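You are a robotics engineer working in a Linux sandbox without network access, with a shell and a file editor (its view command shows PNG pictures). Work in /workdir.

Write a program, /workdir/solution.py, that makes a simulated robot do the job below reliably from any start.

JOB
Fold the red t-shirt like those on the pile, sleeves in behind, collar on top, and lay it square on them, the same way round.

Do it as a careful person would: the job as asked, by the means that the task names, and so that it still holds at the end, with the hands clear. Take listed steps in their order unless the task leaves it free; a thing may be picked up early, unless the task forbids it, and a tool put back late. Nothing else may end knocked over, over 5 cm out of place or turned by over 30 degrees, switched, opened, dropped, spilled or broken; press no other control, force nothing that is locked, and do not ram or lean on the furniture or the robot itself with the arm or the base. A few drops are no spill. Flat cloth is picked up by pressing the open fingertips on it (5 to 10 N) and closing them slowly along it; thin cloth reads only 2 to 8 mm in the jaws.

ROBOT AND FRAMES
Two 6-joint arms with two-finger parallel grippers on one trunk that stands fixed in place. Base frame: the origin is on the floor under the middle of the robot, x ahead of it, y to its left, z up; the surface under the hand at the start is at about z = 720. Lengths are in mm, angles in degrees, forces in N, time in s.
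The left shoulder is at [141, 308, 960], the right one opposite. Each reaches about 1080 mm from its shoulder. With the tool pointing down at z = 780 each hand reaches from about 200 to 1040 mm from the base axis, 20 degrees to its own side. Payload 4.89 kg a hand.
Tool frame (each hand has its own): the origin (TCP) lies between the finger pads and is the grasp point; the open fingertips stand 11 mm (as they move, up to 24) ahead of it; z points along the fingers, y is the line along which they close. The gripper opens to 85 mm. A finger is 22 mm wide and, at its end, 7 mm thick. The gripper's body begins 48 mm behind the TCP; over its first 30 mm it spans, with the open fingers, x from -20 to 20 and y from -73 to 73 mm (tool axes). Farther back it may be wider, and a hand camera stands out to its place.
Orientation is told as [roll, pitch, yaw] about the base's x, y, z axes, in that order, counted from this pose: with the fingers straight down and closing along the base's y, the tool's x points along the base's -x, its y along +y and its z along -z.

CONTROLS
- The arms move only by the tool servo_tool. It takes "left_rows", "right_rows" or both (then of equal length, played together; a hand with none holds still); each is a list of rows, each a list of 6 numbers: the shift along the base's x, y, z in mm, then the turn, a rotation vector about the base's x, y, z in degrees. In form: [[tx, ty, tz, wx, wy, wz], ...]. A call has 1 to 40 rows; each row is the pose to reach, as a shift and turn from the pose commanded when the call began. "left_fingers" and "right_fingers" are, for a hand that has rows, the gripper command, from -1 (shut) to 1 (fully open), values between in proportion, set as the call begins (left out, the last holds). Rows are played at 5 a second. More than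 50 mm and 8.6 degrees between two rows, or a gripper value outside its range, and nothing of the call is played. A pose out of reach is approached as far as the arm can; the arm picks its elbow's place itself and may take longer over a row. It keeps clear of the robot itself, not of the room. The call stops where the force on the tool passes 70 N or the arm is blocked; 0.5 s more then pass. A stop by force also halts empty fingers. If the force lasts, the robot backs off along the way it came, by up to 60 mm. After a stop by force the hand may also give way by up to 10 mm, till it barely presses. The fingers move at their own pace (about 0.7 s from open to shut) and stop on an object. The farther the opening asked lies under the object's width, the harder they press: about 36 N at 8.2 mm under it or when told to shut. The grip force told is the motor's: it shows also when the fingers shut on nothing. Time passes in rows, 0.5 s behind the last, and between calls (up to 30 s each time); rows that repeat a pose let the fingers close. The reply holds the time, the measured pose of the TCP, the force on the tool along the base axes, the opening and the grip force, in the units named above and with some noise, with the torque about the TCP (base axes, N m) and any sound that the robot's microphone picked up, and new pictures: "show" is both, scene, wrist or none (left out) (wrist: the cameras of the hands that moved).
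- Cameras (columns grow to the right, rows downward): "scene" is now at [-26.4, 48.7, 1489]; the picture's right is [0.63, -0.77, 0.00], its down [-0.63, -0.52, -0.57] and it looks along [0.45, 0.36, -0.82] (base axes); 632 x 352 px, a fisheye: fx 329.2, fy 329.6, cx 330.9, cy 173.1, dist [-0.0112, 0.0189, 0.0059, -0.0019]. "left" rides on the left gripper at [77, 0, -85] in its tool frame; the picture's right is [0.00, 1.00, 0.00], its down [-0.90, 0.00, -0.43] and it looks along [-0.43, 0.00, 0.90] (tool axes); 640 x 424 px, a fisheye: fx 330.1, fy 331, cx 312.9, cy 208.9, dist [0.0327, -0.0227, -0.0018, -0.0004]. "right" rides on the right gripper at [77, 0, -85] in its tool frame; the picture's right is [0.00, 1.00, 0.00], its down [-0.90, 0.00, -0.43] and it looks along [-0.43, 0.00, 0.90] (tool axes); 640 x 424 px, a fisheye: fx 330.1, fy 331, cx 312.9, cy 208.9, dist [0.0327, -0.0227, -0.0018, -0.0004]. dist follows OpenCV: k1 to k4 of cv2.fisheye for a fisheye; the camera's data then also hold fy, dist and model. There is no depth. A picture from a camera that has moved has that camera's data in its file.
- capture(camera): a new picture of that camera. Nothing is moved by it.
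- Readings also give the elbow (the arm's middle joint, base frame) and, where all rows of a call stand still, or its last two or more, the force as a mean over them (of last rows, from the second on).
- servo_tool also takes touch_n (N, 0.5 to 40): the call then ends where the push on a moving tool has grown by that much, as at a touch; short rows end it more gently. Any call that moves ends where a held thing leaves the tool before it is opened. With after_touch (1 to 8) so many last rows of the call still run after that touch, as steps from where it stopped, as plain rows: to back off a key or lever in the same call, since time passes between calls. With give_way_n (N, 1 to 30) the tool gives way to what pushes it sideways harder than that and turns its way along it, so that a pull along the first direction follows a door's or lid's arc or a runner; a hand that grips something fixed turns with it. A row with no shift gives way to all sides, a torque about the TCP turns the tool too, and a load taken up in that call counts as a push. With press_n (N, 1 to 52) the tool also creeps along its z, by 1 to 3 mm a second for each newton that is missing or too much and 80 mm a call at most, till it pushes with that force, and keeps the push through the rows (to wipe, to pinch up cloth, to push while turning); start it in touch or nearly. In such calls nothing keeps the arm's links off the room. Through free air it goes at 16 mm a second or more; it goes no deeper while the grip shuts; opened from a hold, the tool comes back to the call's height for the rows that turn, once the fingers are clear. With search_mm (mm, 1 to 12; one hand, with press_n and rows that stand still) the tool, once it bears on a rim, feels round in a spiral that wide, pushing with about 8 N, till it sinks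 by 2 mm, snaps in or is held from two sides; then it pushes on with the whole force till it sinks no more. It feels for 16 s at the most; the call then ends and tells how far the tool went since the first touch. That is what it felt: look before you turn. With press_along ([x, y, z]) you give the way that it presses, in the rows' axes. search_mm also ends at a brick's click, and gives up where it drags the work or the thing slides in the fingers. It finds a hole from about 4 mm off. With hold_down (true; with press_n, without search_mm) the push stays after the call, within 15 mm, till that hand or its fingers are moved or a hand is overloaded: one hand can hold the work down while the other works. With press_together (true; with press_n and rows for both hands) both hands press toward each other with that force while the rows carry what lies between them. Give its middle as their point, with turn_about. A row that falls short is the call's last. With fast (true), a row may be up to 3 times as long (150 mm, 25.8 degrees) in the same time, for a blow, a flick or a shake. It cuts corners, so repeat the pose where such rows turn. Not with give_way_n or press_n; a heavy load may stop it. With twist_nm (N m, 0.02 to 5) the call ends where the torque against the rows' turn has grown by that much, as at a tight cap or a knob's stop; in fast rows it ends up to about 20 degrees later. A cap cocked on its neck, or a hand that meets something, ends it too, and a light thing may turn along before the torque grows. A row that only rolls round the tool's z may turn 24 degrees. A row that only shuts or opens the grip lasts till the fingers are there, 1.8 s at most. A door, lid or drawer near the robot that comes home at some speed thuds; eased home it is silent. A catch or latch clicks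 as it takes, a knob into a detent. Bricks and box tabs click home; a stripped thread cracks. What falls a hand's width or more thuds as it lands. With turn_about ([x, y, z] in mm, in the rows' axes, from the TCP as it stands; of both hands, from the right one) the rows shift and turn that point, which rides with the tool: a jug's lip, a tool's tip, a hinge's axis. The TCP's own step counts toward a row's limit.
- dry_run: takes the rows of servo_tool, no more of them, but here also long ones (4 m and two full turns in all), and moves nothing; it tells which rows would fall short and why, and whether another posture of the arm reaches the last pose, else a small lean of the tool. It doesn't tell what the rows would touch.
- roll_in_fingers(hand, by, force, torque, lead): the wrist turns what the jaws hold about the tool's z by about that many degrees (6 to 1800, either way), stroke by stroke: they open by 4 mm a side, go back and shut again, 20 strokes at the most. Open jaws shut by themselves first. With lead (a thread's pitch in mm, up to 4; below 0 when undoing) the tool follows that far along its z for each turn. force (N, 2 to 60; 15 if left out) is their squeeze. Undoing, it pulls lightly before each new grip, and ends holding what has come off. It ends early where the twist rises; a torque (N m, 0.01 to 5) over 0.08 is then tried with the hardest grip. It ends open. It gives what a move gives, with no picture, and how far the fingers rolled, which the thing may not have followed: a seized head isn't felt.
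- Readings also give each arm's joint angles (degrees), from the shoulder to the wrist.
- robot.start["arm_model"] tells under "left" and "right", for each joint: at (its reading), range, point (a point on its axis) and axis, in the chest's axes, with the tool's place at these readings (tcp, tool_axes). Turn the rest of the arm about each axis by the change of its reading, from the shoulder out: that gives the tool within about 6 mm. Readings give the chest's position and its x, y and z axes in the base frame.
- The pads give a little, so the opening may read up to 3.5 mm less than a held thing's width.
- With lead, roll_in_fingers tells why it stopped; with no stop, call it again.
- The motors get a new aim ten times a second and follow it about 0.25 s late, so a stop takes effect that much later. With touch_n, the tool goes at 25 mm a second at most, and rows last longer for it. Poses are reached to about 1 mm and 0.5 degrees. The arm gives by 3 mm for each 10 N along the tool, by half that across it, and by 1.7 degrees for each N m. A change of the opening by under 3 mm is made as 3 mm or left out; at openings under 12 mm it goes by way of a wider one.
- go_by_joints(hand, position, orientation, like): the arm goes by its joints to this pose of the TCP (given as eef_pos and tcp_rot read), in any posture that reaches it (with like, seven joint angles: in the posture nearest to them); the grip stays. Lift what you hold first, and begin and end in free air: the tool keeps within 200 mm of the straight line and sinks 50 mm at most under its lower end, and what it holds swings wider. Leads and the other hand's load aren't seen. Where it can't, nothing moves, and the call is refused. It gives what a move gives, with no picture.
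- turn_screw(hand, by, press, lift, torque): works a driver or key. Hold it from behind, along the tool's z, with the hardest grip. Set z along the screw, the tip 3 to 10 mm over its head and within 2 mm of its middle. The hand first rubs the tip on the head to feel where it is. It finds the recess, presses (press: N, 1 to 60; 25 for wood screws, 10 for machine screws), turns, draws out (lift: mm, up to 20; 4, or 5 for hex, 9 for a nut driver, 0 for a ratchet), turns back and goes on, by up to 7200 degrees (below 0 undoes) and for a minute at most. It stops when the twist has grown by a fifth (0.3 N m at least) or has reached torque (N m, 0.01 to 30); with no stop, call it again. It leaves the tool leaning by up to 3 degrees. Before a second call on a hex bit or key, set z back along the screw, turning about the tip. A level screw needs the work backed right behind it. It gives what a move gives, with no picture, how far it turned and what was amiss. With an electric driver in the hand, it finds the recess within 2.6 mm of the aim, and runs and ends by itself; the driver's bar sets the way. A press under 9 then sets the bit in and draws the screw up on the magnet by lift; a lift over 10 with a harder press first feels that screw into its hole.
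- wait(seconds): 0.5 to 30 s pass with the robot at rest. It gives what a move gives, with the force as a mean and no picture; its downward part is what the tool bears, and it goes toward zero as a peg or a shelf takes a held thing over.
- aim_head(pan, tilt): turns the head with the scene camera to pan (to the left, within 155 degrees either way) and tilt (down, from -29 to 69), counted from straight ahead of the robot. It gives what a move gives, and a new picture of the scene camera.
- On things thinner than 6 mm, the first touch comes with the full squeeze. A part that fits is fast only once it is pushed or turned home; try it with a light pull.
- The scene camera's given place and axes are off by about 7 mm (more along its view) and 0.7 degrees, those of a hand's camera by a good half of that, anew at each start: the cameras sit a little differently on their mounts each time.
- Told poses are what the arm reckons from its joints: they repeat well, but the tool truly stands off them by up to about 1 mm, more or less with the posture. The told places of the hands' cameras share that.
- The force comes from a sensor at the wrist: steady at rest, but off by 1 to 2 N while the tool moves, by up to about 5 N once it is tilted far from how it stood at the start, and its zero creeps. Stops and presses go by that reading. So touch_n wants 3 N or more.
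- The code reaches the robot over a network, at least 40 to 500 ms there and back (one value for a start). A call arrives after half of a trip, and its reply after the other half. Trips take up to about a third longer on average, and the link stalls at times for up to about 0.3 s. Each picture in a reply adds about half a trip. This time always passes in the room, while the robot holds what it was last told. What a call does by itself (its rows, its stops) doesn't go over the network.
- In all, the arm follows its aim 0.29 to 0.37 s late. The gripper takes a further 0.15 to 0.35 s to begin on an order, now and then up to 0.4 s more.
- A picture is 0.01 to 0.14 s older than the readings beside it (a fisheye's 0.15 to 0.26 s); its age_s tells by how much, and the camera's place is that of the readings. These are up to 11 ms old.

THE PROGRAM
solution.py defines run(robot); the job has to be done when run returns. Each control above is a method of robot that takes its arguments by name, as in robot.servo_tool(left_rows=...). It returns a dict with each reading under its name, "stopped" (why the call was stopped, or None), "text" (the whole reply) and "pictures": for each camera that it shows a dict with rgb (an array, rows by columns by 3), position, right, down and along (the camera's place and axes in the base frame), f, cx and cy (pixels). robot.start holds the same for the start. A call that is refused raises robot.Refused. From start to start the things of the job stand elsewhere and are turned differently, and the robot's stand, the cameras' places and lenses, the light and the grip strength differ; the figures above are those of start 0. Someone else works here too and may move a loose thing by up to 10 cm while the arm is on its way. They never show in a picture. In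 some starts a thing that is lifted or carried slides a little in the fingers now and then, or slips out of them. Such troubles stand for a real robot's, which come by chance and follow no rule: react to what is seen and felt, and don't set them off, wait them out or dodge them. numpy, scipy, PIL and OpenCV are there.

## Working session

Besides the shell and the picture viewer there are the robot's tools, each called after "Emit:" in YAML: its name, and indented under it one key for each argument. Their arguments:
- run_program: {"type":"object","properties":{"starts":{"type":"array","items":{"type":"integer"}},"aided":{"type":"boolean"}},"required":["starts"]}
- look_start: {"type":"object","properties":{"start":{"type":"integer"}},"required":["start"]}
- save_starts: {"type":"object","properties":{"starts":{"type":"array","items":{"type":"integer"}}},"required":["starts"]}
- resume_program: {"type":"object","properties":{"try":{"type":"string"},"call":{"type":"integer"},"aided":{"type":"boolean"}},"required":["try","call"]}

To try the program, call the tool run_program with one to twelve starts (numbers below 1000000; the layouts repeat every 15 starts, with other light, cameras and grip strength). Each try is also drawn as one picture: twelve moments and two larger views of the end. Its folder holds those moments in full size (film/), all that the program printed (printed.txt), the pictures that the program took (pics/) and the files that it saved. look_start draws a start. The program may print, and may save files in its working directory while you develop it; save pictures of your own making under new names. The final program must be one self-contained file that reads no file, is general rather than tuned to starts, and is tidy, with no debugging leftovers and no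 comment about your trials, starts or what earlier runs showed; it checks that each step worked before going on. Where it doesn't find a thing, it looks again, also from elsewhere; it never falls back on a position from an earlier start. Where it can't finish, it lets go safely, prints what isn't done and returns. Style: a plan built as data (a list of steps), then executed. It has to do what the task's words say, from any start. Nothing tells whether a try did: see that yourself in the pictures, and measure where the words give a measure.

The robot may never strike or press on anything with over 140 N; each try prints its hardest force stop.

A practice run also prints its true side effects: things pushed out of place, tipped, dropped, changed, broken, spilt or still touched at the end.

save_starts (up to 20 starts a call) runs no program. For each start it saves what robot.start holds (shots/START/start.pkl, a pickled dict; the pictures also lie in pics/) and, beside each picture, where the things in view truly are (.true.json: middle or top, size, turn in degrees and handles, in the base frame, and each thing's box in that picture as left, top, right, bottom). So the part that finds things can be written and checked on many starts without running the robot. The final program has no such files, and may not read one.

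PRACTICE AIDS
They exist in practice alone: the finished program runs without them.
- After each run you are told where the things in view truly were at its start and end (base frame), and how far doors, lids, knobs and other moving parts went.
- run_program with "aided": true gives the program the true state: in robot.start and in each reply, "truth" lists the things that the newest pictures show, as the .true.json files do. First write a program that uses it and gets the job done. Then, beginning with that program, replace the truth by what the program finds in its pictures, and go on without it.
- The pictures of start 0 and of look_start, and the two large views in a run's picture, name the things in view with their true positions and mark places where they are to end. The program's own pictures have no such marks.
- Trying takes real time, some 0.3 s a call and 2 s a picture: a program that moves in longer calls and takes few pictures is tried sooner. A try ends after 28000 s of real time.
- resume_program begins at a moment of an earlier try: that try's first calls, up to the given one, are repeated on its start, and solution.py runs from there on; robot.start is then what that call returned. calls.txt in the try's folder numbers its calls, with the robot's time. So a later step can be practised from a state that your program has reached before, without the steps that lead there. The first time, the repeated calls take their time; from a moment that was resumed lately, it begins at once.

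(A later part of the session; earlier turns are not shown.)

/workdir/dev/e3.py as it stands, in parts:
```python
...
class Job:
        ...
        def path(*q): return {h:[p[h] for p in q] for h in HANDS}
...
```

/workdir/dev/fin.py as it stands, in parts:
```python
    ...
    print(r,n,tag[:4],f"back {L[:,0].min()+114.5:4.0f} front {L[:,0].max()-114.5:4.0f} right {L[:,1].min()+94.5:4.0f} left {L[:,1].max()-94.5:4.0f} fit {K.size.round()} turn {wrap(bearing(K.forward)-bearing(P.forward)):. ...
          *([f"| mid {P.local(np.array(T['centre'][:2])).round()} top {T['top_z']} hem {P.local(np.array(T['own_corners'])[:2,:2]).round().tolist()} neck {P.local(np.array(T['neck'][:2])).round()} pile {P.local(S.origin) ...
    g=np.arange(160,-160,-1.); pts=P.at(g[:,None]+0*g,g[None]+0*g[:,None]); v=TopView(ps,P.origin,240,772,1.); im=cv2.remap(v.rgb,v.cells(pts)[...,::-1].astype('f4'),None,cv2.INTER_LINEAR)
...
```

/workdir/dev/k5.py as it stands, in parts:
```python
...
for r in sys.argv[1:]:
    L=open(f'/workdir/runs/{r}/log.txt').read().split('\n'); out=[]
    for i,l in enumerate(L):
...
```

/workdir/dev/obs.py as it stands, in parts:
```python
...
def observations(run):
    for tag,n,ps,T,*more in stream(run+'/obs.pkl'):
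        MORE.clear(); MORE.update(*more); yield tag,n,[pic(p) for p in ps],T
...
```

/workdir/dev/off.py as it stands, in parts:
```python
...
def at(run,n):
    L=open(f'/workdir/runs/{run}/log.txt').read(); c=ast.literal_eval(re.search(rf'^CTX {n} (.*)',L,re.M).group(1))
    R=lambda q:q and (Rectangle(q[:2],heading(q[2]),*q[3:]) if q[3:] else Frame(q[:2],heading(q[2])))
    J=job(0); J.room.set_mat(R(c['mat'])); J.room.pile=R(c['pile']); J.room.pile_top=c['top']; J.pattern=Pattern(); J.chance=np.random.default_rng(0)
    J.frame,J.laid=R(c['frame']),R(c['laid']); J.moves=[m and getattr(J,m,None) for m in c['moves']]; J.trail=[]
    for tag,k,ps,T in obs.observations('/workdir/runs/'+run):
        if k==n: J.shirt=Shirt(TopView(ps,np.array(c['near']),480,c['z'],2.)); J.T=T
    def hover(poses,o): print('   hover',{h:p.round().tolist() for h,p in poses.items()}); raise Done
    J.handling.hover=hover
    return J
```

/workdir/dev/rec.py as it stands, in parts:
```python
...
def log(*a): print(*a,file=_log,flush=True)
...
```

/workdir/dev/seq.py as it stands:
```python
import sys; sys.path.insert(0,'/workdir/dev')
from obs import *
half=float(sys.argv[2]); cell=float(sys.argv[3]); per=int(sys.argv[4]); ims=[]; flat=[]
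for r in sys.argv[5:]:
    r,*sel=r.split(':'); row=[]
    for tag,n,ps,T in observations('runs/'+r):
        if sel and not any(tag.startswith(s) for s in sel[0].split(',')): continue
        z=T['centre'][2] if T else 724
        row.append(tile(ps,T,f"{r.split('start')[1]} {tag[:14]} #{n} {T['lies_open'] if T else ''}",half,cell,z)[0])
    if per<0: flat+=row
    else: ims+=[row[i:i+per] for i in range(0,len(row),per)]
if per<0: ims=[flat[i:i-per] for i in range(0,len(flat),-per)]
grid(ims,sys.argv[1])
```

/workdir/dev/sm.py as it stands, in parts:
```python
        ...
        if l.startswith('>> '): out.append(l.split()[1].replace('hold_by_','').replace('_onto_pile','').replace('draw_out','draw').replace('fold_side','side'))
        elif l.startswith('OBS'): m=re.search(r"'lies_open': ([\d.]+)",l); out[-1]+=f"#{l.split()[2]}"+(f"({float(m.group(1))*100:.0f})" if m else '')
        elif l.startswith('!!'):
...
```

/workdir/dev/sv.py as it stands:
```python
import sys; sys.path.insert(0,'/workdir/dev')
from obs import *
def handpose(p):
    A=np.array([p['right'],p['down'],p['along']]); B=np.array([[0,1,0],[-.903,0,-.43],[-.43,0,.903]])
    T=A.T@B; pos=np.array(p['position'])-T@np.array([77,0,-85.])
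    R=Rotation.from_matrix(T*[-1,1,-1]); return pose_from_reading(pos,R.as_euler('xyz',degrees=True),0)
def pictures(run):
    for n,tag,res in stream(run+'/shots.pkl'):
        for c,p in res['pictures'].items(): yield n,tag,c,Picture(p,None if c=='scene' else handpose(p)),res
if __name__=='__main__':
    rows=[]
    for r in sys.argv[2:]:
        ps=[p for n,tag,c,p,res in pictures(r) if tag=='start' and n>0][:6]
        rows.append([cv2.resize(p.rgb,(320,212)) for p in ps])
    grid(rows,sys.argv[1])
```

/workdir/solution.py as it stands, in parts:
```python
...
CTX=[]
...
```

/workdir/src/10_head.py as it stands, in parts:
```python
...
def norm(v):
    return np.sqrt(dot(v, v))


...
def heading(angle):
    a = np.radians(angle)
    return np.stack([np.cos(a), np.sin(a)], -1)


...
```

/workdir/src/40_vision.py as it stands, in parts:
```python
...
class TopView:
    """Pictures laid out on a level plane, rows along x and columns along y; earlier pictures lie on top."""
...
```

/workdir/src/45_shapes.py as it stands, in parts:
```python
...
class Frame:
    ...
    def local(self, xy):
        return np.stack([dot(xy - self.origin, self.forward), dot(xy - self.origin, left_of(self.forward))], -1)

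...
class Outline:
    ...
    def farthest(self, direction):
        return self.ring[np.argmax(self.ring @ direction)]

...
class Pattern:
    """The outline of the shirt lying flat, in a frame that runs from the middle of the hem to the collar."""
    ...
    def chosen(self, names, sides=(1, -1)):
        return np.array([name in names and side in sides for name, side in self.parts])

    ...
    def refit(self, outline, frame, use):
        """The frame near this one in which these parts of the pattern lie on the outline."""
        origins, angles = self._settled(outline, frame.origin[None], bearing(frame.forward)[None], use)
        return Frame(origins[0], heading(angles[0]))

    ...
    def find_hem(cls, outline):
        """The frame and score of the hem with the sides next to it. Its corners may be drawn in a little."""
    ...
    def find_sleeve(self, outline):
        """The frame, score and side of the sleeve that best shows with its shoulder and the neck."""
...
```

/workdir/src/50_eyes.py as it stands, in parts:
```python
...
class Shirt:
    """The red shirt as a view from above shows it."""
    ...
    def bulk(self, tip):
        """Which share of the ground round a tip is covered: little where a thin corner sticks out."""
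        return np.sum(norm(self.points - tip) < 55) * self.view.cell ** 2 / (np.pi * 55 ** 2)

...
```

View /workdir/view/c.png

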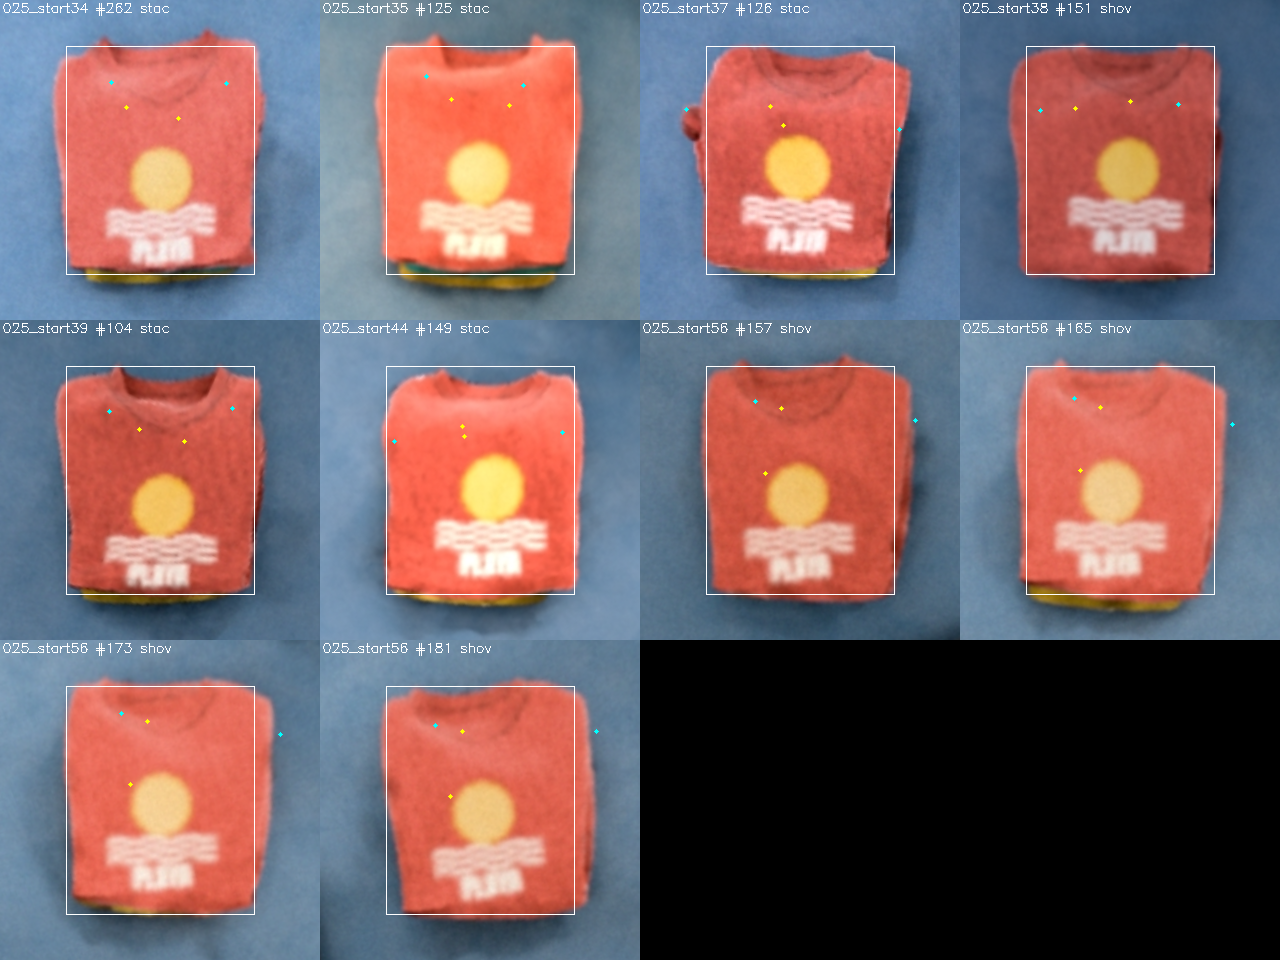

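View /workdir/view/a.png

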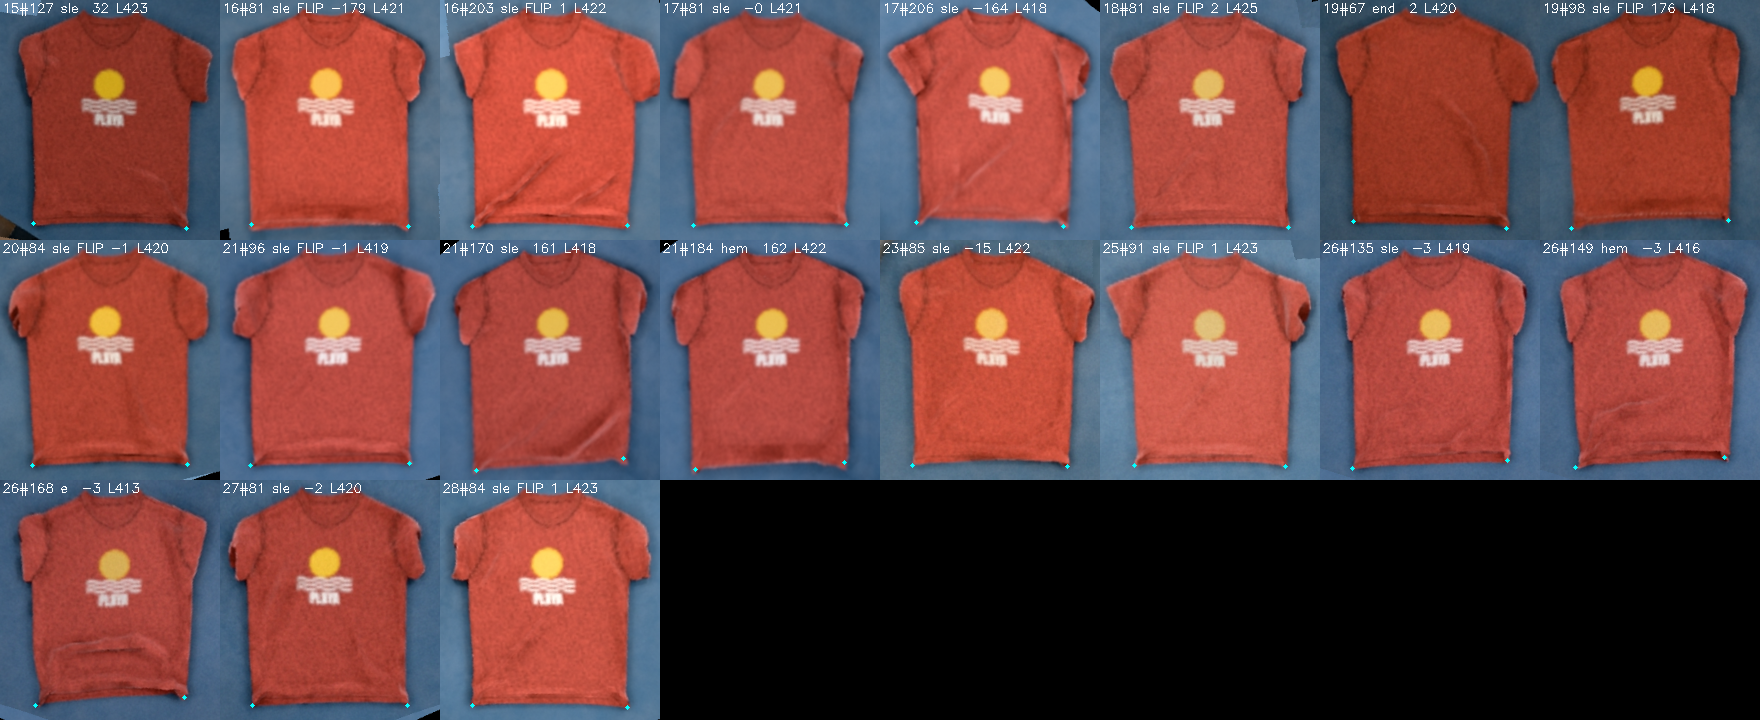

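View /workdir/view/b.png

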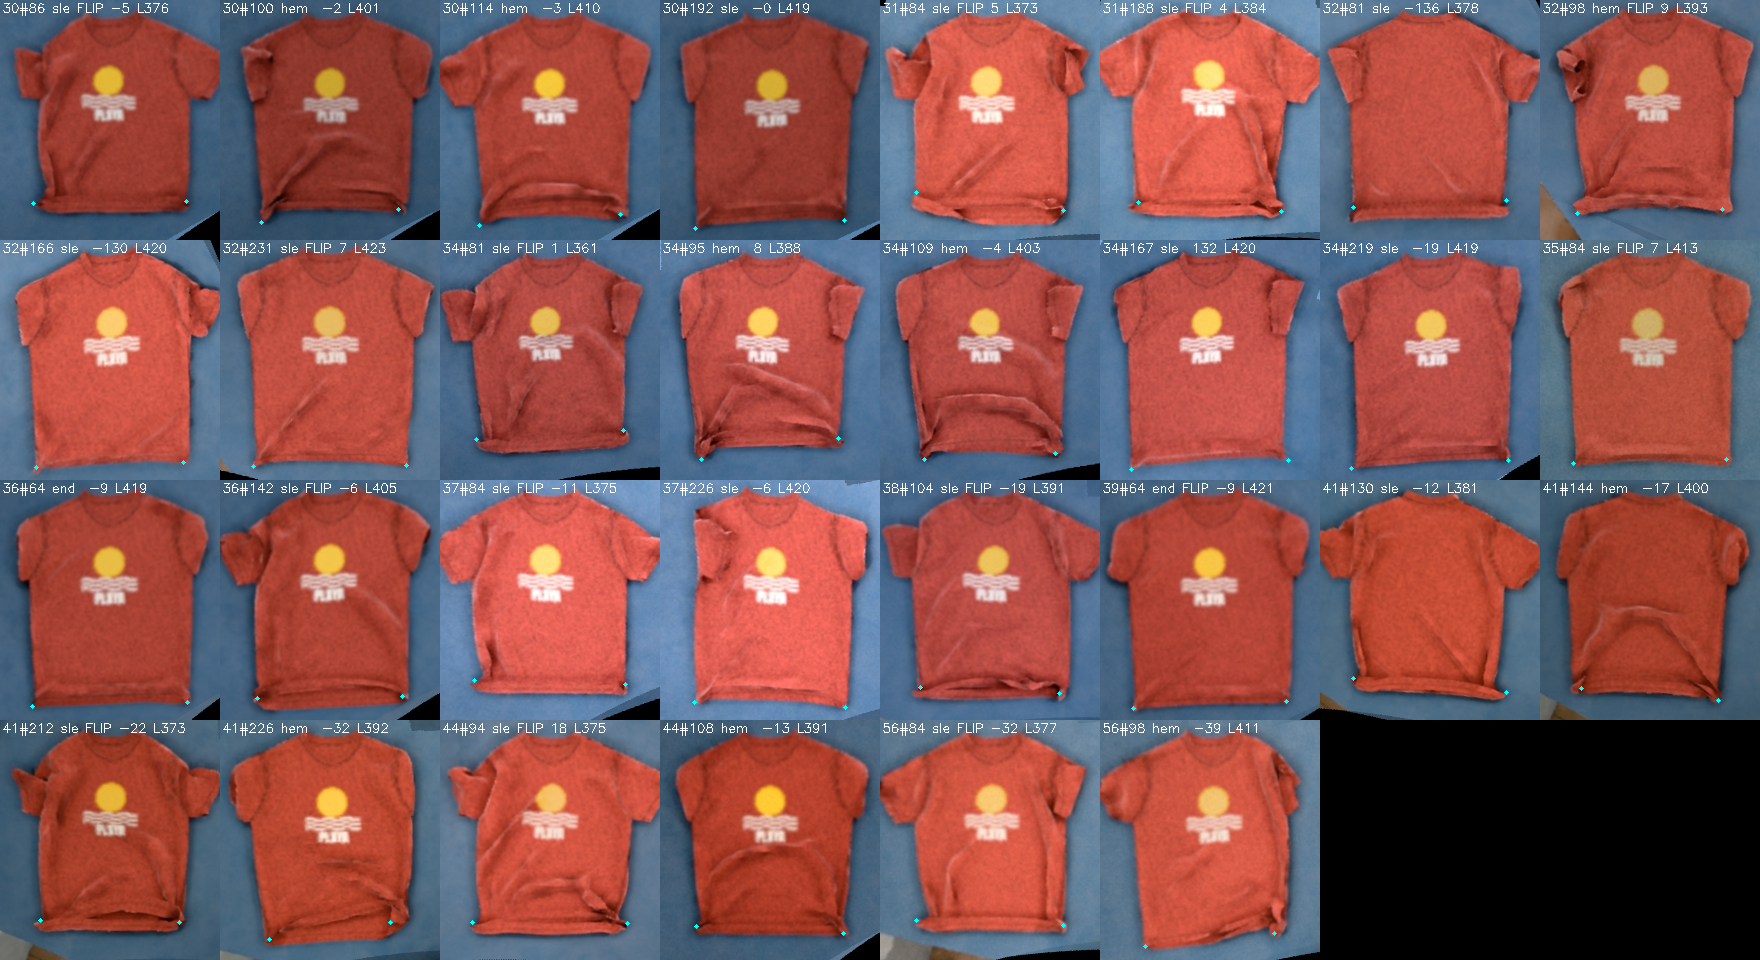

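```bash
cd /workdir && export OMP_NUM_THREADS=1 && rm -f view/*.png; python3 dev/seq.py view/a.png 330 3.3 -9 025_start31:surv,draw,hold_by_e,hold_by_s 025_start41:surv,draw,hold_by_e,hold_by_s 025_start38:surv,draw,hold_by_e,hold_by_s,take 025_start37:take,draw,hold_by_e,hold_by_s 025_start44:draw,hold_by_e; grep -B14 -A6 'STOP stopped in row 7' runs/025_start38/log.txt | grep -v 'CTX\|so far' | cut -c1-330; grep -n "def hold_by_sleeves" -A16 old/src_d/70_job.py; grep -n "def next_move" -A45 old/src_d/70_job.py
```

```text
  = has_moved False
  = has_moved False
#241 [3644] t=475.9 n=1   |l 301 -41 765.1 r 0 0 -150 F -1 -1 -0 w39.9 |r 626 -346 766.0 r 0 0 57 F 1 -0 1 w39.9
#242 [3656] t=477.7 n=6 touch_n=6 touch |l 302 -42 747.1 r 0 0 -150 F -1 -1 2 w39.9
#243 [3669] t=479.6 n=6 touch_n=6 touch |r 626 -346 744.8 r 0 0 57 F 0 -0 2 w39.9
#244 [3718] t=485.2 n=1 left=-1.0 right=-1.0  |l 302 -43 748.5 r 0 0 -150 F -0 -1 3 w2.6 |r 626 -346 746.5 r 0 -0 57 F 0 1 6 w4.0
#245 [3752] t=489.5 n=14   |l 715 -34 1129.8 r 3 3 -174 F -0 -1 -1 w2.6 |r 880 -436 1130.0 r -4 -7 33 F 0 -0 -0 w3.6
#246 [3765] t=491.4 n=3 touch_n=3.5 touch |l 706 -14 1129.7 r 3 3 -174 F 0 -3 -1 w2.6 |r 888 -455 1130.3 r -4 -7 33 F -1 2 -0 w4.0
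#247 [3780] t=493.3 n=14  STOP stopped in row 7 (right hand): the force on the tool passed its limit at 70 N (the readings are from after the stop); the commanded pose is now the measured one |l 585 -73 991.2 r 0 -1 -174 F 0 -1 -3 w2.6 |r 762 -499 995.0 r -1 0 33 F -0 2 0 w4.0
!! trouble in hold_by_sleeves a move with the shirt was stopped, or the shirt slipped
#248 [3814] t=497.6 n=14   |l 303 -43 788.1 r -0 0 -150 F -0 -1 -0 w2.6 |r 627 -348 784.0 r 0 -0 57 F 0 -0 0 w3.6
#249 [3834] t=501.5 n=9 left=0.18  |l 304 -43 900.6 r -0 0 -150 F -1 -1 -1 w49.5
156:    def hold_by_sleeves(self, frame, flip):
157-        """This lays the body flat and bares both corners of the hem."""
158-        tips = [self.shirt.outline.nearest_corner(frame.at(*Pattern.TIP * (1, side))) for side in (1, -1)]
159-        grips = [(grip, bearing(out) + 90) for grip, out in map(self.shirt.inside, tips)]
160-
161-        def wanted(laid):
162-            body = Frame(laid.at(330), -laid.forward)
163-            return np.minimum(self.hem_room(body).max(0) - 30, 0) - 0.2 * np.maximum(self.off_course(body.forward) - 45, 0) + self.whim(laid)
164-
165-        return self.handling.spread(self.shirt, grips, 440, 350, 100 if flip else -100, wanted)
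166-
167-    def hold_by_hem(self, frame):
168-        """This lays the shoulders and the collar flat as well."""
169-        grips = []
170-        for side in (1, -1):
171-            out = unit(frame.at(-1, side) - frame.origin)
172-            grips.append((self.shirt.outline.nearest(frame.at(0, side * Pattern.HEM[1]) + 25 * out) - 18 * out, bearing(out)))
66:    def next_move(self):
67-        """The move that gets most out of how the shirt lies, with its arguments; None if it is ready to be folded."""
68-        shirt, outline, moves = self.shirt, self.shirt.outline, self.moves
69-        if shirt.depth(self.room.pile.origin[None])[0] > 0:
70-            return (self.take_off_pile,)
71-        body, hem_score = self.pattern.find_hem(outline)
72-        self.frame = self.flat_frame(body) if hem_score > 0.7 else None
73-        face_up, hem_holds = shirt.print_area > 1000, moves[-4:].count(self.hold_by_hem)
74-        if self.frame is not None and face_up and moves[-1] == self.hold_by_hem:
75-            if hem_holds > 1 or self.fold_room(self.frame) > -5:
76-                return None
77-        if moves[-4:].count(None) < 2:
78-            if self.frame is not None and not face_up:
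79-                return self.hold_by_sleeves, self.frame, True
80-            if (self.frame is not None or hem_score > 0.8) and hem_holds < 3:
81-                return self.hold_by_hem, body
82-            top, sleeve_score, side = self.pattern.find_sleeve(outline)
83-            sleeve, opposite = (top.at(*Pattern.TIP * (1, s)) for s in (side, -side))
84-            missing = norm(outline.nearest_corner(opposite) - opposite)
85-            shows = sleeve_score > 0.85 and missing < 130 or sleeve_score > 0.7 and missing < 60 and hem_score < 0.6
86-            if shows and moves[-3:].count(self.hold_by_sleeves) < 2:
87-                return self.hold_by_sleeves, top, not face_up
88-            if moves[-1] == self.draw_out:
89-                head = outline.farthest(-self.laid.forward)
90-                tail = outline.ring[np.argmax(norm(outline.ring - head))]
91-                if norm(tail - head) > 440:
92-                    return self.hold_by_ends, head, tail
93-                if moves[-3:].count(self.draw_out) < 3:
94-                    return self.draw_out, tail
95-            elif sleeve_score > 0.76:
96-                return self.draw_out, outline.nearest_corner(sleeve)
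97-            elif moves[-1] == self.hold_by_ends and moves.count(self.hold_by_ends) % 3:
98-                return self.draw_out, outline.farthest(self.laid.forward)
99-        tips = shirt.tips()[:3 if self.draw_out in moves else 1]
100-        return self.draw_out, tips[self.chance.integers(len(tips))]
101-
102-    def neck(self, frame):
103-        """The middle of the neck near where this frame has it, or None if the outline doesn't show it there."""
104-        outline, chosen = self.shirt.outline, self.pattern.chosen
105-        frame = self.pattern.refit(outline, frame, chosen(("neck", "shoulder")))
106-        return frame.at(*Pattern.NAPE) if self.pattern.agreement(outline, frame, chosen(("neck",))) > 0.7 else None
107-
108-    def flat_frame(self, body):
109-        """The frame from hem to collar, or None if the shirt doesn't lie flat between them."""
110-        nape = self.neck(body)
111-        if nape is None or (abs(body.local(nape) - Pattern.NAPE) > (22, 25)).any() or self.shirt.area < 118000:
```

View /workdir/view/a.png

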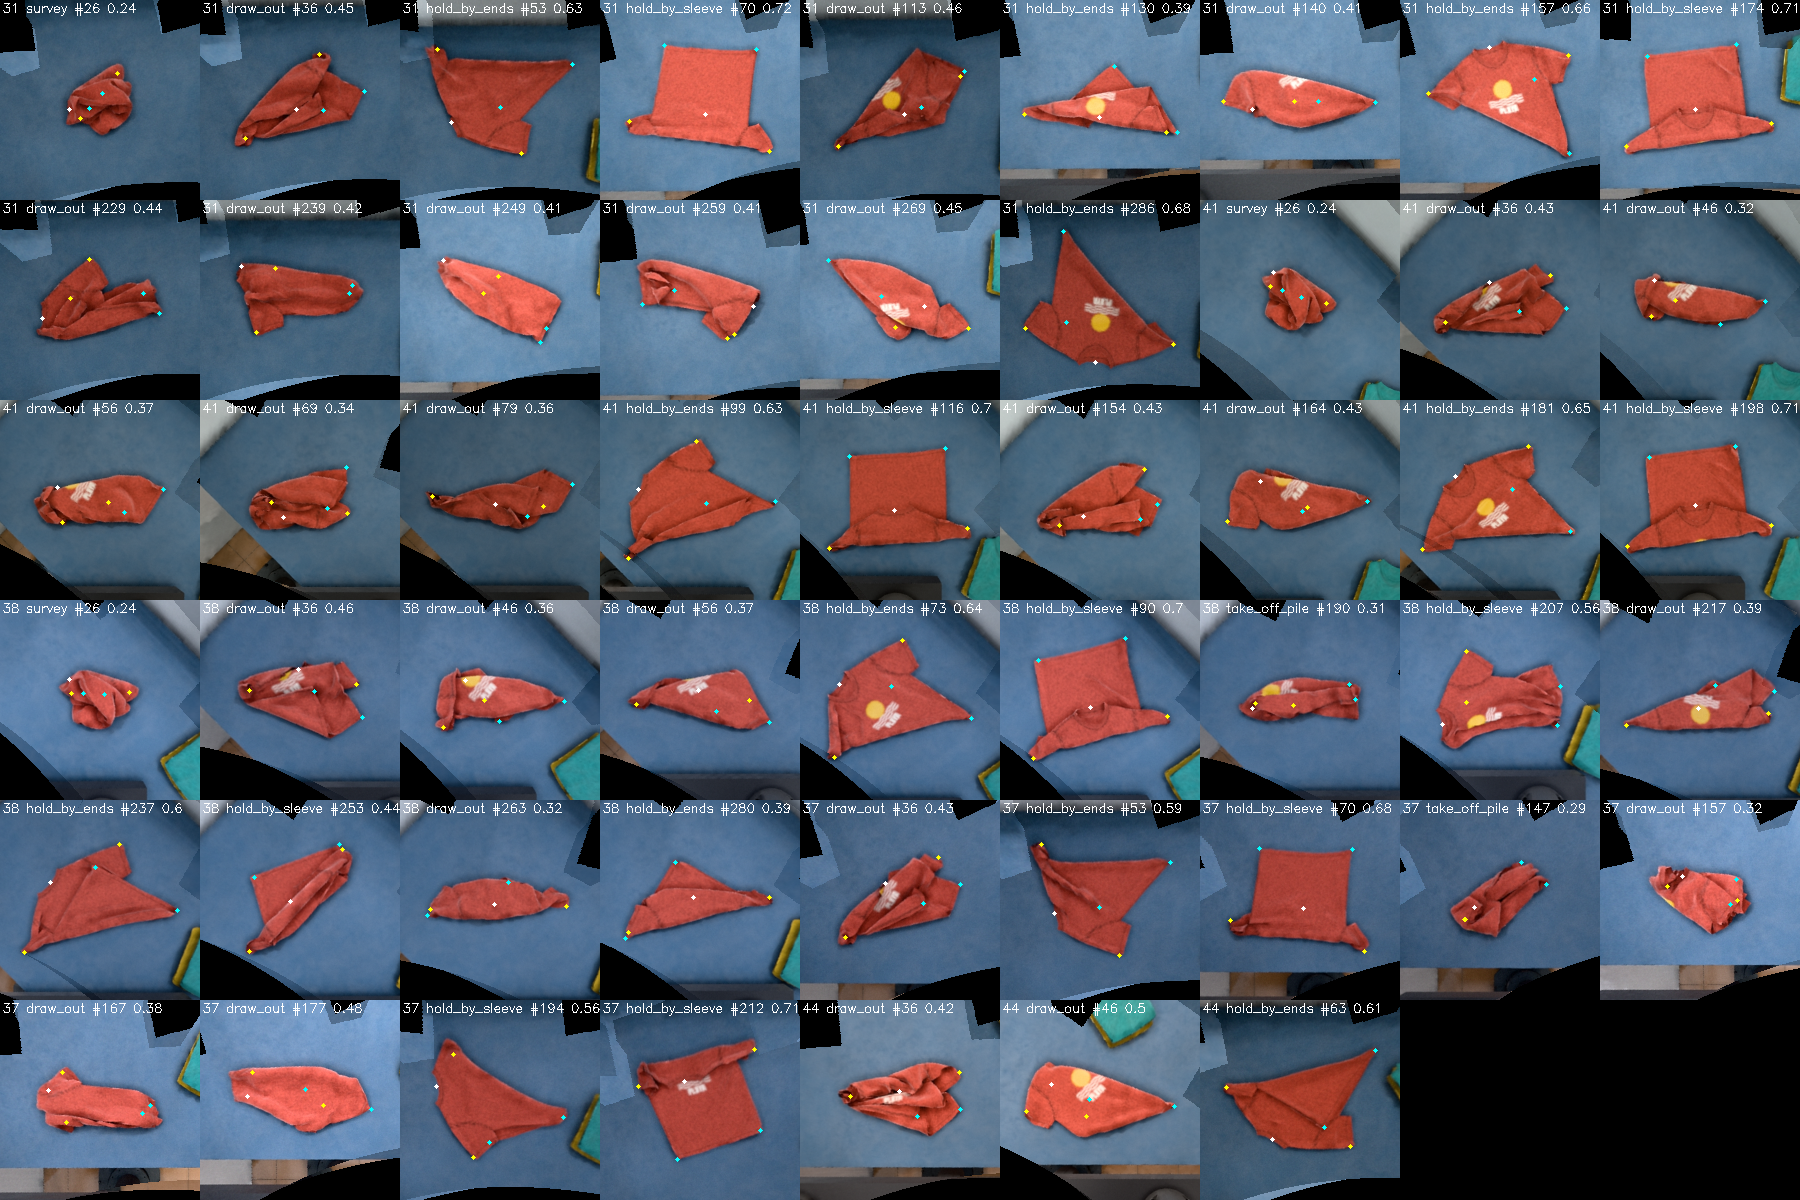

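```bash
cd /workdir && export OMP_NUM_THREADS=1 && cat > dev/k19.py <<'EOF'
import sys,re,ast; sys.path.insert(0,'/workdir/dev')
from sv import *
names=['hem','hem','slv','slv','neck']; Pn=Pattern()
for r in sys.argv[1:]:
    L=open(f'/workdir/runs/{r}/log.txt').read(); O=list(observations('runs/'+r))
    for i,(tag,n,ps,T) in enumerate(O):
        if not T or (i and n-O[i-1][1]<7): continue
        c=ast.literal_eval(re.search(rf'^CTX {n} (.*)',L,re.M).group(1))
        K=np.array([*T['own_corners'],T['neck']])[:,:2]
        if tag=='draw_out':
            sh=Shirt(TopView(ps,np.array(c['near']),480,c['z'],2.)); o=sh.outline
            f=heading(c['laid'][2]) if c.get('laid') else None
            who=lambda p:f"{names[norm(K-p).argmin()]}{norm(K-p).argmin()} {norm(K-p).min():3.0f} bulk {sh.bulk(p):.2f}"
            at=np.array([float(x) for x in re.findall(r'= draw_out F\(\[\s*(\S+)\s+(\S+?)\s*\] (\S+)\)',L[:L.index(f'CTX {n} ')])[-1]])
            head=o.farthest(-heading(at[2])); tail=o.ring[np.argmax(norm(o.ring-head))]
            nx=O[i+1] if i+1<len(O) else None
            print('D',r[2:3]+':'+r[-2:],f'{n:3d} len {norm(head-tail):.0f} head',who(head),'| tail',who(tail),'->',nx and (nx[0][:12],nx[3]['lies_open']))
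        if tag=='hold_by_hem':
            sh=Shirt(TopView(ps,np.array(c['near']),480,c['z'],2.)); o=sh.outline; b,s=Pattern.find_hem(o); F=Pn.refit(o,b,Pn.chosen(('neck','shoulder')))
            print('H',r[2:3]+':'+r[-2:],f"{n:3d} true L {norm(K[4]-K[:2].mean(0)):.0f} W {norm(K[0]-K[1]):.0f} score {s:.2f} nape",b.local(F.at(*Pattern.NAPE)).round(),'area',round(sh.area/1000),'sleeve',round(Pn.find_sleeve(o)[1],2))
EOF
python3 dev/k19.py 022_start{15,16,17,18,19,20,21,23,25,26,27,28} 025_start{30,31,32,34,35,36,37,38,39,41,44,56} > /tmp/k19.txt 2>&1; grep ^D /tmp/k19.txt | sort -k5n; grep ^H /tmp/k19.txt | sort -k6n; grep -v '^[DH]' /tmp/k19.txt | head
```

```text
D 5:37 157 len 347 head slv3  70 bulk 0.31 | tail slv2  42 bulk 0.33 -> ('draw_out', 0.38)
D 5:41  69 len 351 head slv3  80 bulk 0.41 | tail hem1   5 bulk 0.29 -> ('draw_out', 0.36)
D 5:34 177 len 380 head slv3  49 bulk 0.29 | tail slv2   3 bulk 0.34 -> ('draw_out', 0.36)
D 5:44  36 len 410 head slv3  45 bulk 0.28 | tail hem1   3 bulk 0.31 -> ('draw_out', 0.5)
D 5:32 176 len 415 head slv3  53 bulk 0.32 | tail hem1   7 bulk 0.28 -> ('draw_out', 0.48)
D 2:25  36 len 417 head slv3  33 bulk 0.36 | tail hem1   4 bulk 0.31 -> ('draw_out', 0.46)
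D 5:31 259 len 417 head hem1 129 bulk 0.34 | tail neck4  47 bulk 0.31 -> ('draw_out', 0.45)
D 5:41 154 len 418 head slv3  74 bulk 0.33 | tail hem1  20 bulk 0.30 -> ('draw_out', 0.43)
D 5:38  36 len 419 head slv3  39 bulk 0.37 | tail hem1   5 bulk 0.30 -> ('draw_out', 0.36)
D 5:31 229 len 421 head neck4  50 bulk 0.26 | tail hem1  12 bulk 0.25 -> ('draw_out', 0.42)
D 5:31 239 len 425 head hem0  43 bulk 0.33 | tail neck4  26 bulk 0.39 -> ('draw_out', 0.41)
D 2:26  36 len 426 head slv3  39 bulk 0.34 | tail hem1   4 bulk 0.31 -> ('draw_out', 0.36)
D 5:37 167 len 426 head hem0  65 bulk 0.28 | tail neck4  38 bulk 0.41 -> ('draw_out', 0.48)
D 2:15 196 len 427 head neck4  56 bulk 0.25 | tail hem1   5 bulk 0.33 -> ('draw_out', 0.34)
D 5:32 108 len 427 head slv2  24 bulk 0.35 | tail hem0  12 bulk 0.36 -> ('draw_out', 0.34)
D 5:31 249 len 431 head neck4  21 bulk 0.31 | tail hem1  11 bulk 0.30 -> ('draw_out', 0.41)
D 5:38  46 len 436 head hem1   7 bulk 0.20 | tail slv3  31 bulk 0.32 -> ('draw_out', 0.37)
D 5:41  56 len 436 head neck4  92 bulk 0.34 | tail hem1   6 bulk 0.27 -> ('draw_out', 0.34)
D 5:41  36 len 438 head slv3  45 bulk 0.30 | tail hem1   3 bulk 0.31 -> ('draw_out', 0.32)
D 5:41  46 len 440 head hem1   3 bulk 0.22 | tail neck4  70 bulk 0.35 -> ('draw_out', 0.37)
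D 2:27  36 len 443 head slv3  39 bulk 0.32 | tail hem1   9 bulk 0.32 -> ('hold_by_ends', 0.64)
D 2:20  36 len 444 head slv3  48 bulk 0.32 | tail hem1   2 bulk 0.31 -> ('hold_by_ends', 0.62)
D 5:37  36 len 444 head slv3  29 bulk 0.27 | tail hem1   3 bulk 0.31 -> ('hold_by_ends', 0.59)
D 2:15 206 len 449 head hem1  30 bulk 0.22 | tail neck4  37 bulk 0.26 -> ('hold_by_ends', 0.46)
D 5:56  36 len 452 head slv3  31 bulk 0.25 | tail hem1   2 bulk 0.31 -> ('hold_by_ends', 0.65)
D 2:16  36 len 453 head slv3  46 bulk 0.24 | tail hem1  40 bulk 0.34 -> ('hold_by_ends', 0.62)
D 2:17 158 len 454 head hem1  25 bulk 0.27 | tail slv3  12 bulk 0.31 -> ('hold_by_ends', 0.59)
D 2:19 174 len 454 head hem0  59 bulk 0.18 | tail neck4  73 bulk 0.39 -> ('hold_by_ends', 0.53)
D 2:17  36 len 456 head slv3  35 bulk 0.26 | tail hem1   5 bulk 0.31 -> ('hold_by_ends', 0.65)
D 2:28  36 len 457 head slv3  40 bulk 0.26 | tail hem1   4 bulk 0.32 -> ('hold_by_ends', 0.62)
D 2:17 235 len 458 head slv2  32 bulk 0.40 | tail hem0   5 bulk 0.29 -> ('hold_by_ends', 0.64)
D 2:23  37 len 461 head slv3  36 bulk 0.26 | tail hem1   1 bulk 0.31 -> ('hold_by_ends', 0.68)
D 5:31  36 len 461 head slv3  42 bulk 0.26 | tail hem1   1 bulk 0.30 -> ('hold_by_ends', 0.63)
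D 5:32  36 len 461 head slv3  53 bulk 0.22 | tail hem1   3 bulk 0.31 -> ('hold_by_ends', 0.66)
D 2:19  36 len 462 head slv3  37 bulk 0.21 | tail slv2  12 bulk 0.26 -> ('hold_by_ends', 0.71)
D 5:34  36 len 462 head slv3  23 bulk 0.26 | tail hem1   6 bulk 0.30 -> ('hold_by_ends', 0.64)
D 2:26 195 len 463 head slv2  33 bulk 0.35 | tail hem0   5 bulk 0.31 -> ('draw_out', 0.39)
D 2:18  36 len 464 head slv3  47 bulk 0.27 | tail hem1   1 bulk 0.31 -> ('hold_by_ends', 0.59)
D 5:36  36 len 464 head slv3  40 bulk 0.26 | tail slv2   9 bulk 0.31 -> ('hold_by_ends', 0.73)
D 2:19 201 len 465 head slv3   8 bulk 0.16 | tail hem1  10 bulk 0.27 -> ('hold_by_ends', 0.56)
D 2:26  46 len 466 head hem1   3 bulk 0.17 | tail slv3  96 bulk 0.45 -> ('hold_by_ends', 0.53)
D 5:39  36 len 466 head slv3  39 bulk 0.22 | tail slv2  17 bulk 0.28 -> ('hold_by_ends', 0.69)
D 5:32 118 len 467 head hem0  16 bulk 0.25 | tail slv2  55 bulk 0.35 -> ('hold_by_ends', 0.57)
D 2:15  37 len 468 head slv3  44 bulk 0.24 | tail slv2   9 bulk 0.30 -> ('hold_by_ends', 0.49)
D 2:15  52 len 468 head slv2  81 bulk 0.38 | tail hem0   4 bulk 0.31 -> ('hold_by_slee', 0.56)
D 5:30 141 len 469 head hem0  23 bulk 0.19 | tail slv2   2 bulk 0.34 -> ('hold_by_ends', 0.69)
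D 5:35  36 len 470 head slv3  31 bulk 0.27 | tail hem1   2 bulk 0.31 -> ('hold_by_ends', 0.59)
D 5:38 263 len 473 head hem0   2 bulk 0.24 | tail slv2  27 bulk 0.27 -> ('hold_by_ends', 0.39)
D 2:26 227 len 474 head neck4  32 bulk 0.29 | tail hem0   3 bulk 0.30 -> ('hold_by_slee', 0.55)
D 5:30  37 len 474 head slv3  29 bulk 0.26 | tail hem1   3 bulk 0.31 -> ('hold_by_ends', 0.67)
D 5:34 119 len 475 head slv2  25 bulk 0.29 | tail hem0   5 bulk 0.27 -> ('hold_by_ends', 0.56)
D 5:38  56 len 476 head slv3  30 bulk 0.23 | tail hem1   9 bulk 0.27 -> ('hold_by_ends', 0.64)
D 2:15  79 len 481 head slv3  14 bulk 0.24 | tail hem1   3 bulk 0.31 -> ('hold_by_ends', 0.68)
D 5:37 177 len 482 head slv3  80 bulk 0.29 | tail hem1   5 bulk 0.30 -> ('hold_by_slee', 0.56)
D 2:26 205 len 483 head slv2  61 bulk 0.21 | tail hem0   2 bulk 0.26 -> ('hold_by_ends', 0.39)
D 2:21  36 len 485 head slv3  40 bulk 0.21 | tail hem1   1 bulk 0.31 -> ('hold_by_ends', 0.55)
D 5:41 164 len 485 head hem1  15 bulk 0.19 | tail slv3   5 bulk 0.30 -> ('hold_by_ends', 0.65)
D 2:21  51 len 486 head slv2   3 bulk 0.17 | tail hem0  37 bulk 0.31 -> ('hold_by_ends', 0.55)
D 5:36  94 len 487 head hem0  32 bulk 0.25 | tail slv2   5 bulk 0.30 -> ('hold_by_ends', 0.63)
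D 5:41  79 len 488 head slv2  28 bulk 0.19 | tail hem0   1 bulk 0.30 -> ('hold_by_ends', 0.63)
D 5:34 188 len 490 head slv2   2 bulk 0.18 | tail hem0   5 bulk 0.29 -> ('hold_by_slee', 0.9)
D 2:26  73 len 494 head slv2   3 bulk 0.26 | tail hem0  51 bulk 0.41 -> ('hold_by_ends', 0.62)
D 2:26 254 len 498 head hem0   5 bulk 0.20 | tail slv2  40 bulk 0.35 -> None
D 5:44  46 len 498 head hem1   5 bulk 0.19 | tail slv3  10 bulk 0.39 -> ('hold_by_ends', 0.61)
D 5:30 220 len 500 head hem1   3 bulk 0.21 | tail slv3   6 bulk 0.32 -> ('hold_by_ends', 0.63)
D 2:25  46 len 502 head hem1   7 bulk 0.20 | tail slv3   9 bulk 0.33 -> ('hold_by_ends', 0.63)
D 5:31 113 len 503 head slv2  13 bulk 0.18 | tail hem0   8 bulk 0.29 -> ('hold_by_ends', 0.39)
D 5:31 140 len 505 head hem1   9 bulk 0.20 | tail slv3   5 bulk 0.28 -> ('hold_by_ends', 0.66)
D 5:32 186 len 509 head hem1   6 bulk 0.20 | tail slv3   8 bulk 0.31 -> ('hold_by_ends', 0.68)
D 5:31 269 len 510 head hem1   3 bulk 0.21 | tail slv3   4 bulk 0.31 -> ('hold_by_ends', 0.68)
D 2:21 125 len 513 head slv2  24 bulk 0.17 | tail hem0  21 bulk 0.31 -> ('hold_by_ends', 0.7)
D 5:38 217 len 517 head slv2  12 bulk 0.13 | tail hem0  14 bulk 0.29 -> ('hold_by_ends', 0.6)
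D 2:16 158 len 520 head hem1   1 bulk 0.23 | tail slv3   2 bulk 0.32 -> ('hold_by_ends', 0.63)
D 2:15 233 len 521 head hem1  28 bulk 0.17 | tail slv3   5 bulk 0.32 -> None
H 5:34  81 true L 361 W 295 score 0.87 nape [377. -11.] area 120 sleeve 0.72
H 5:31  84 true L 373 W 294 score 0.80 nape [403.  18.] area 130 sleeve 0.74
H 5:41 212 true L 373 W 278 score 0.91 nape [386.   8.] area 123 sleeve 0.74
H 5:37  84 true L 375 W 301 score 0.91 nape [390.   0.] area 132 sleeve 0.98
H 5:44  94 true L 375 W 308 score 0.90 nape [389.   5.] area 130 sleeve 0.96
H 5:30  86 true L 376 W 307 score 0.92 nape [381.   3.] area 125 sleeve 0.91
H 5:56  84 true L 377 W 293 score 0.87 nape [383.  -4.] area 124 sleeve 0.95
H 5:32  81 true L 378 W 307 score 0.97 nape [397.  -3.] area 132 sleeve 0.89
H 5:41 130 true L 381 W 306 score 0.86 nape [386.   5.] area 130 sleeve 0.94
H 5:31 188 true L 384 W 285 score 0.83 nape [398.   1.] area 134 sleeve 0.94
H 5:34  95 true L 388 W 279 score 0.87 nape [372. -17.] area 119 sleeve 0.69
H 5:38 104 true L 391 W 277 score 0.94 nape [397.  -1.] area 135 sleeve 0.92
H 5:44 108 true L 391 W 295 score 0.91 nape [393.   6.] area 128 sleeve 0.73
H 5:41 226 true L 392 W 246 score 0.78 nape [406. -18.] area 131 sleeve 0.74
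H 5:32  98 true L 393 W 289 score 0.79 nape [384.   6.] area 126 sleeve 0.67
H 5:41 144 true L 400 W 275 score 0.91 nape [391.   1.] area 127 sleeve 0.71
H 5:30 100 true L 401 W 276 score 0.88 nape [379.   3.] area 123 sleeve 0.68
H 5:34 109 true L 403 W 261 score 0.82 nape [384.  -4.] area 122 sleeve 0.72
H 5:36 142 true L 405 W 288 score 0.94 nape [421.  -7.] area 139 sleeve 0.8
H 5:30 114 true L 410 W 284 score 0.94 nape [392.  -0.] area 130 sleeve 0.96
H 5:56  98 true L 411 W 260 score 0.77 nape [409. -19.] area 131 sleeve 0.88
H 2:26 168 true L 413 W 298 score 0.86 nape [397. -14.] area 130 sleeve 0.71
H 5:35  84 true L 413 W 308 score 0.93 nape [408.   6.] area 135 sleeve 0.7
H 2:26 149 true L 416 W 299 score 0.91 nape [405.  -6.] area 132 sleeve 0.72
H 2:17 206 true L 418 W 294 score 0.97 nape [401.  12.] area 130 sleeve 0.71
H 2:19  98 true L 418 W 314 score 0.93 nape [406. -11.] area 135 sleeve 0.68
H 2:21 170 true L 418 W 296 score 0.92 nape [414.  -9.] area 136 sleeve 0.73
H 2:21  96 true L 419 W 319 score 0.96 nape [414.  -6.] area 140 sleeve 0.72
H 2:26 135 true L 419 W 310 score 0.96 nape [411.  -4.] area 134 sleeve 0.71
H 5:30 192 true L 419 W 299 score 0.92 nape [401.  -7.] area 129 sleeve 0.72
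H 5:34 219 true L 419 W 313 score 0.96 nape [402.  -9.] area 130 sleeve 0.71
H 5:36  64 true L 419 W 309 score 0.95 nape [414.  -7.] area 138 sleeve 0.71
H 2:19  67 true L 420 W 308 score 0.99 nape [414.   3.] area 139 sleeve 0.73
H 2:20  84 true L 420 W 309 score 0.98 nape [411.  -7.] area 138 sleeve 0.71
H 2:27  81 true L 420 W 308 score 0.99 nape [412.  -8.] area 136 sleeve 0.72
H 5:32 166 true L 420 W 294 score 0.96 nape [410.  -9.] area 138 sleeve 0.82
H 5:34 167 true L 420 W 315 score 0.95 nape [401. -15.] area 130 sleeve 0.71
H 5:37 226 true L 420 W 304 score 0.95 nape [404.  11.] area 129 sleeve 0.72
H 2:16  81 true L 421 W 314 score 0.96 nape [417. -13.] area 140 sleeve 0.7
H 2:17  81 true L 421 W 306 score 0.97 nape [405.  -2.] area 131 sleeve 0.71
H 5:39  64 true L 421 W 307 score 0.93 nape [415. -10.] area 141 sleeve 0.72
H 2:16 203 true L 422 W 308 score 0.91 nape [414.  15.] area 141 sleeve 0.76
H 2:21 184 true L 422 W 299 score 0.92 nape [413. -10.] area 137 sleeve 0.69
H 2:23  85 true L 422 W 311 score 0.92 nape [410.  -3.] area 137 sleeve 0.7
H 2:15 127 true L 423 W 305 score 0.98 nape [408.   3.] area 134 sleeve 0.71
H 2:25  91 true L 423 W 304 score 0.97 nape [404.   1.] area 133 sleeve 0.71
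H 2:28  84 true L 423 W 311 score 0.98 nape [414.  -3.] area 138 sleeve 0.71
H 5:32 231 true L 423 W 308 score 0.92 nape [414.  11.] area 137 sleeve 0.7
H 2:18  81 true L 425 W 313 score 0.98 nape [410. -10.] area 135 sleeve 0.71
```

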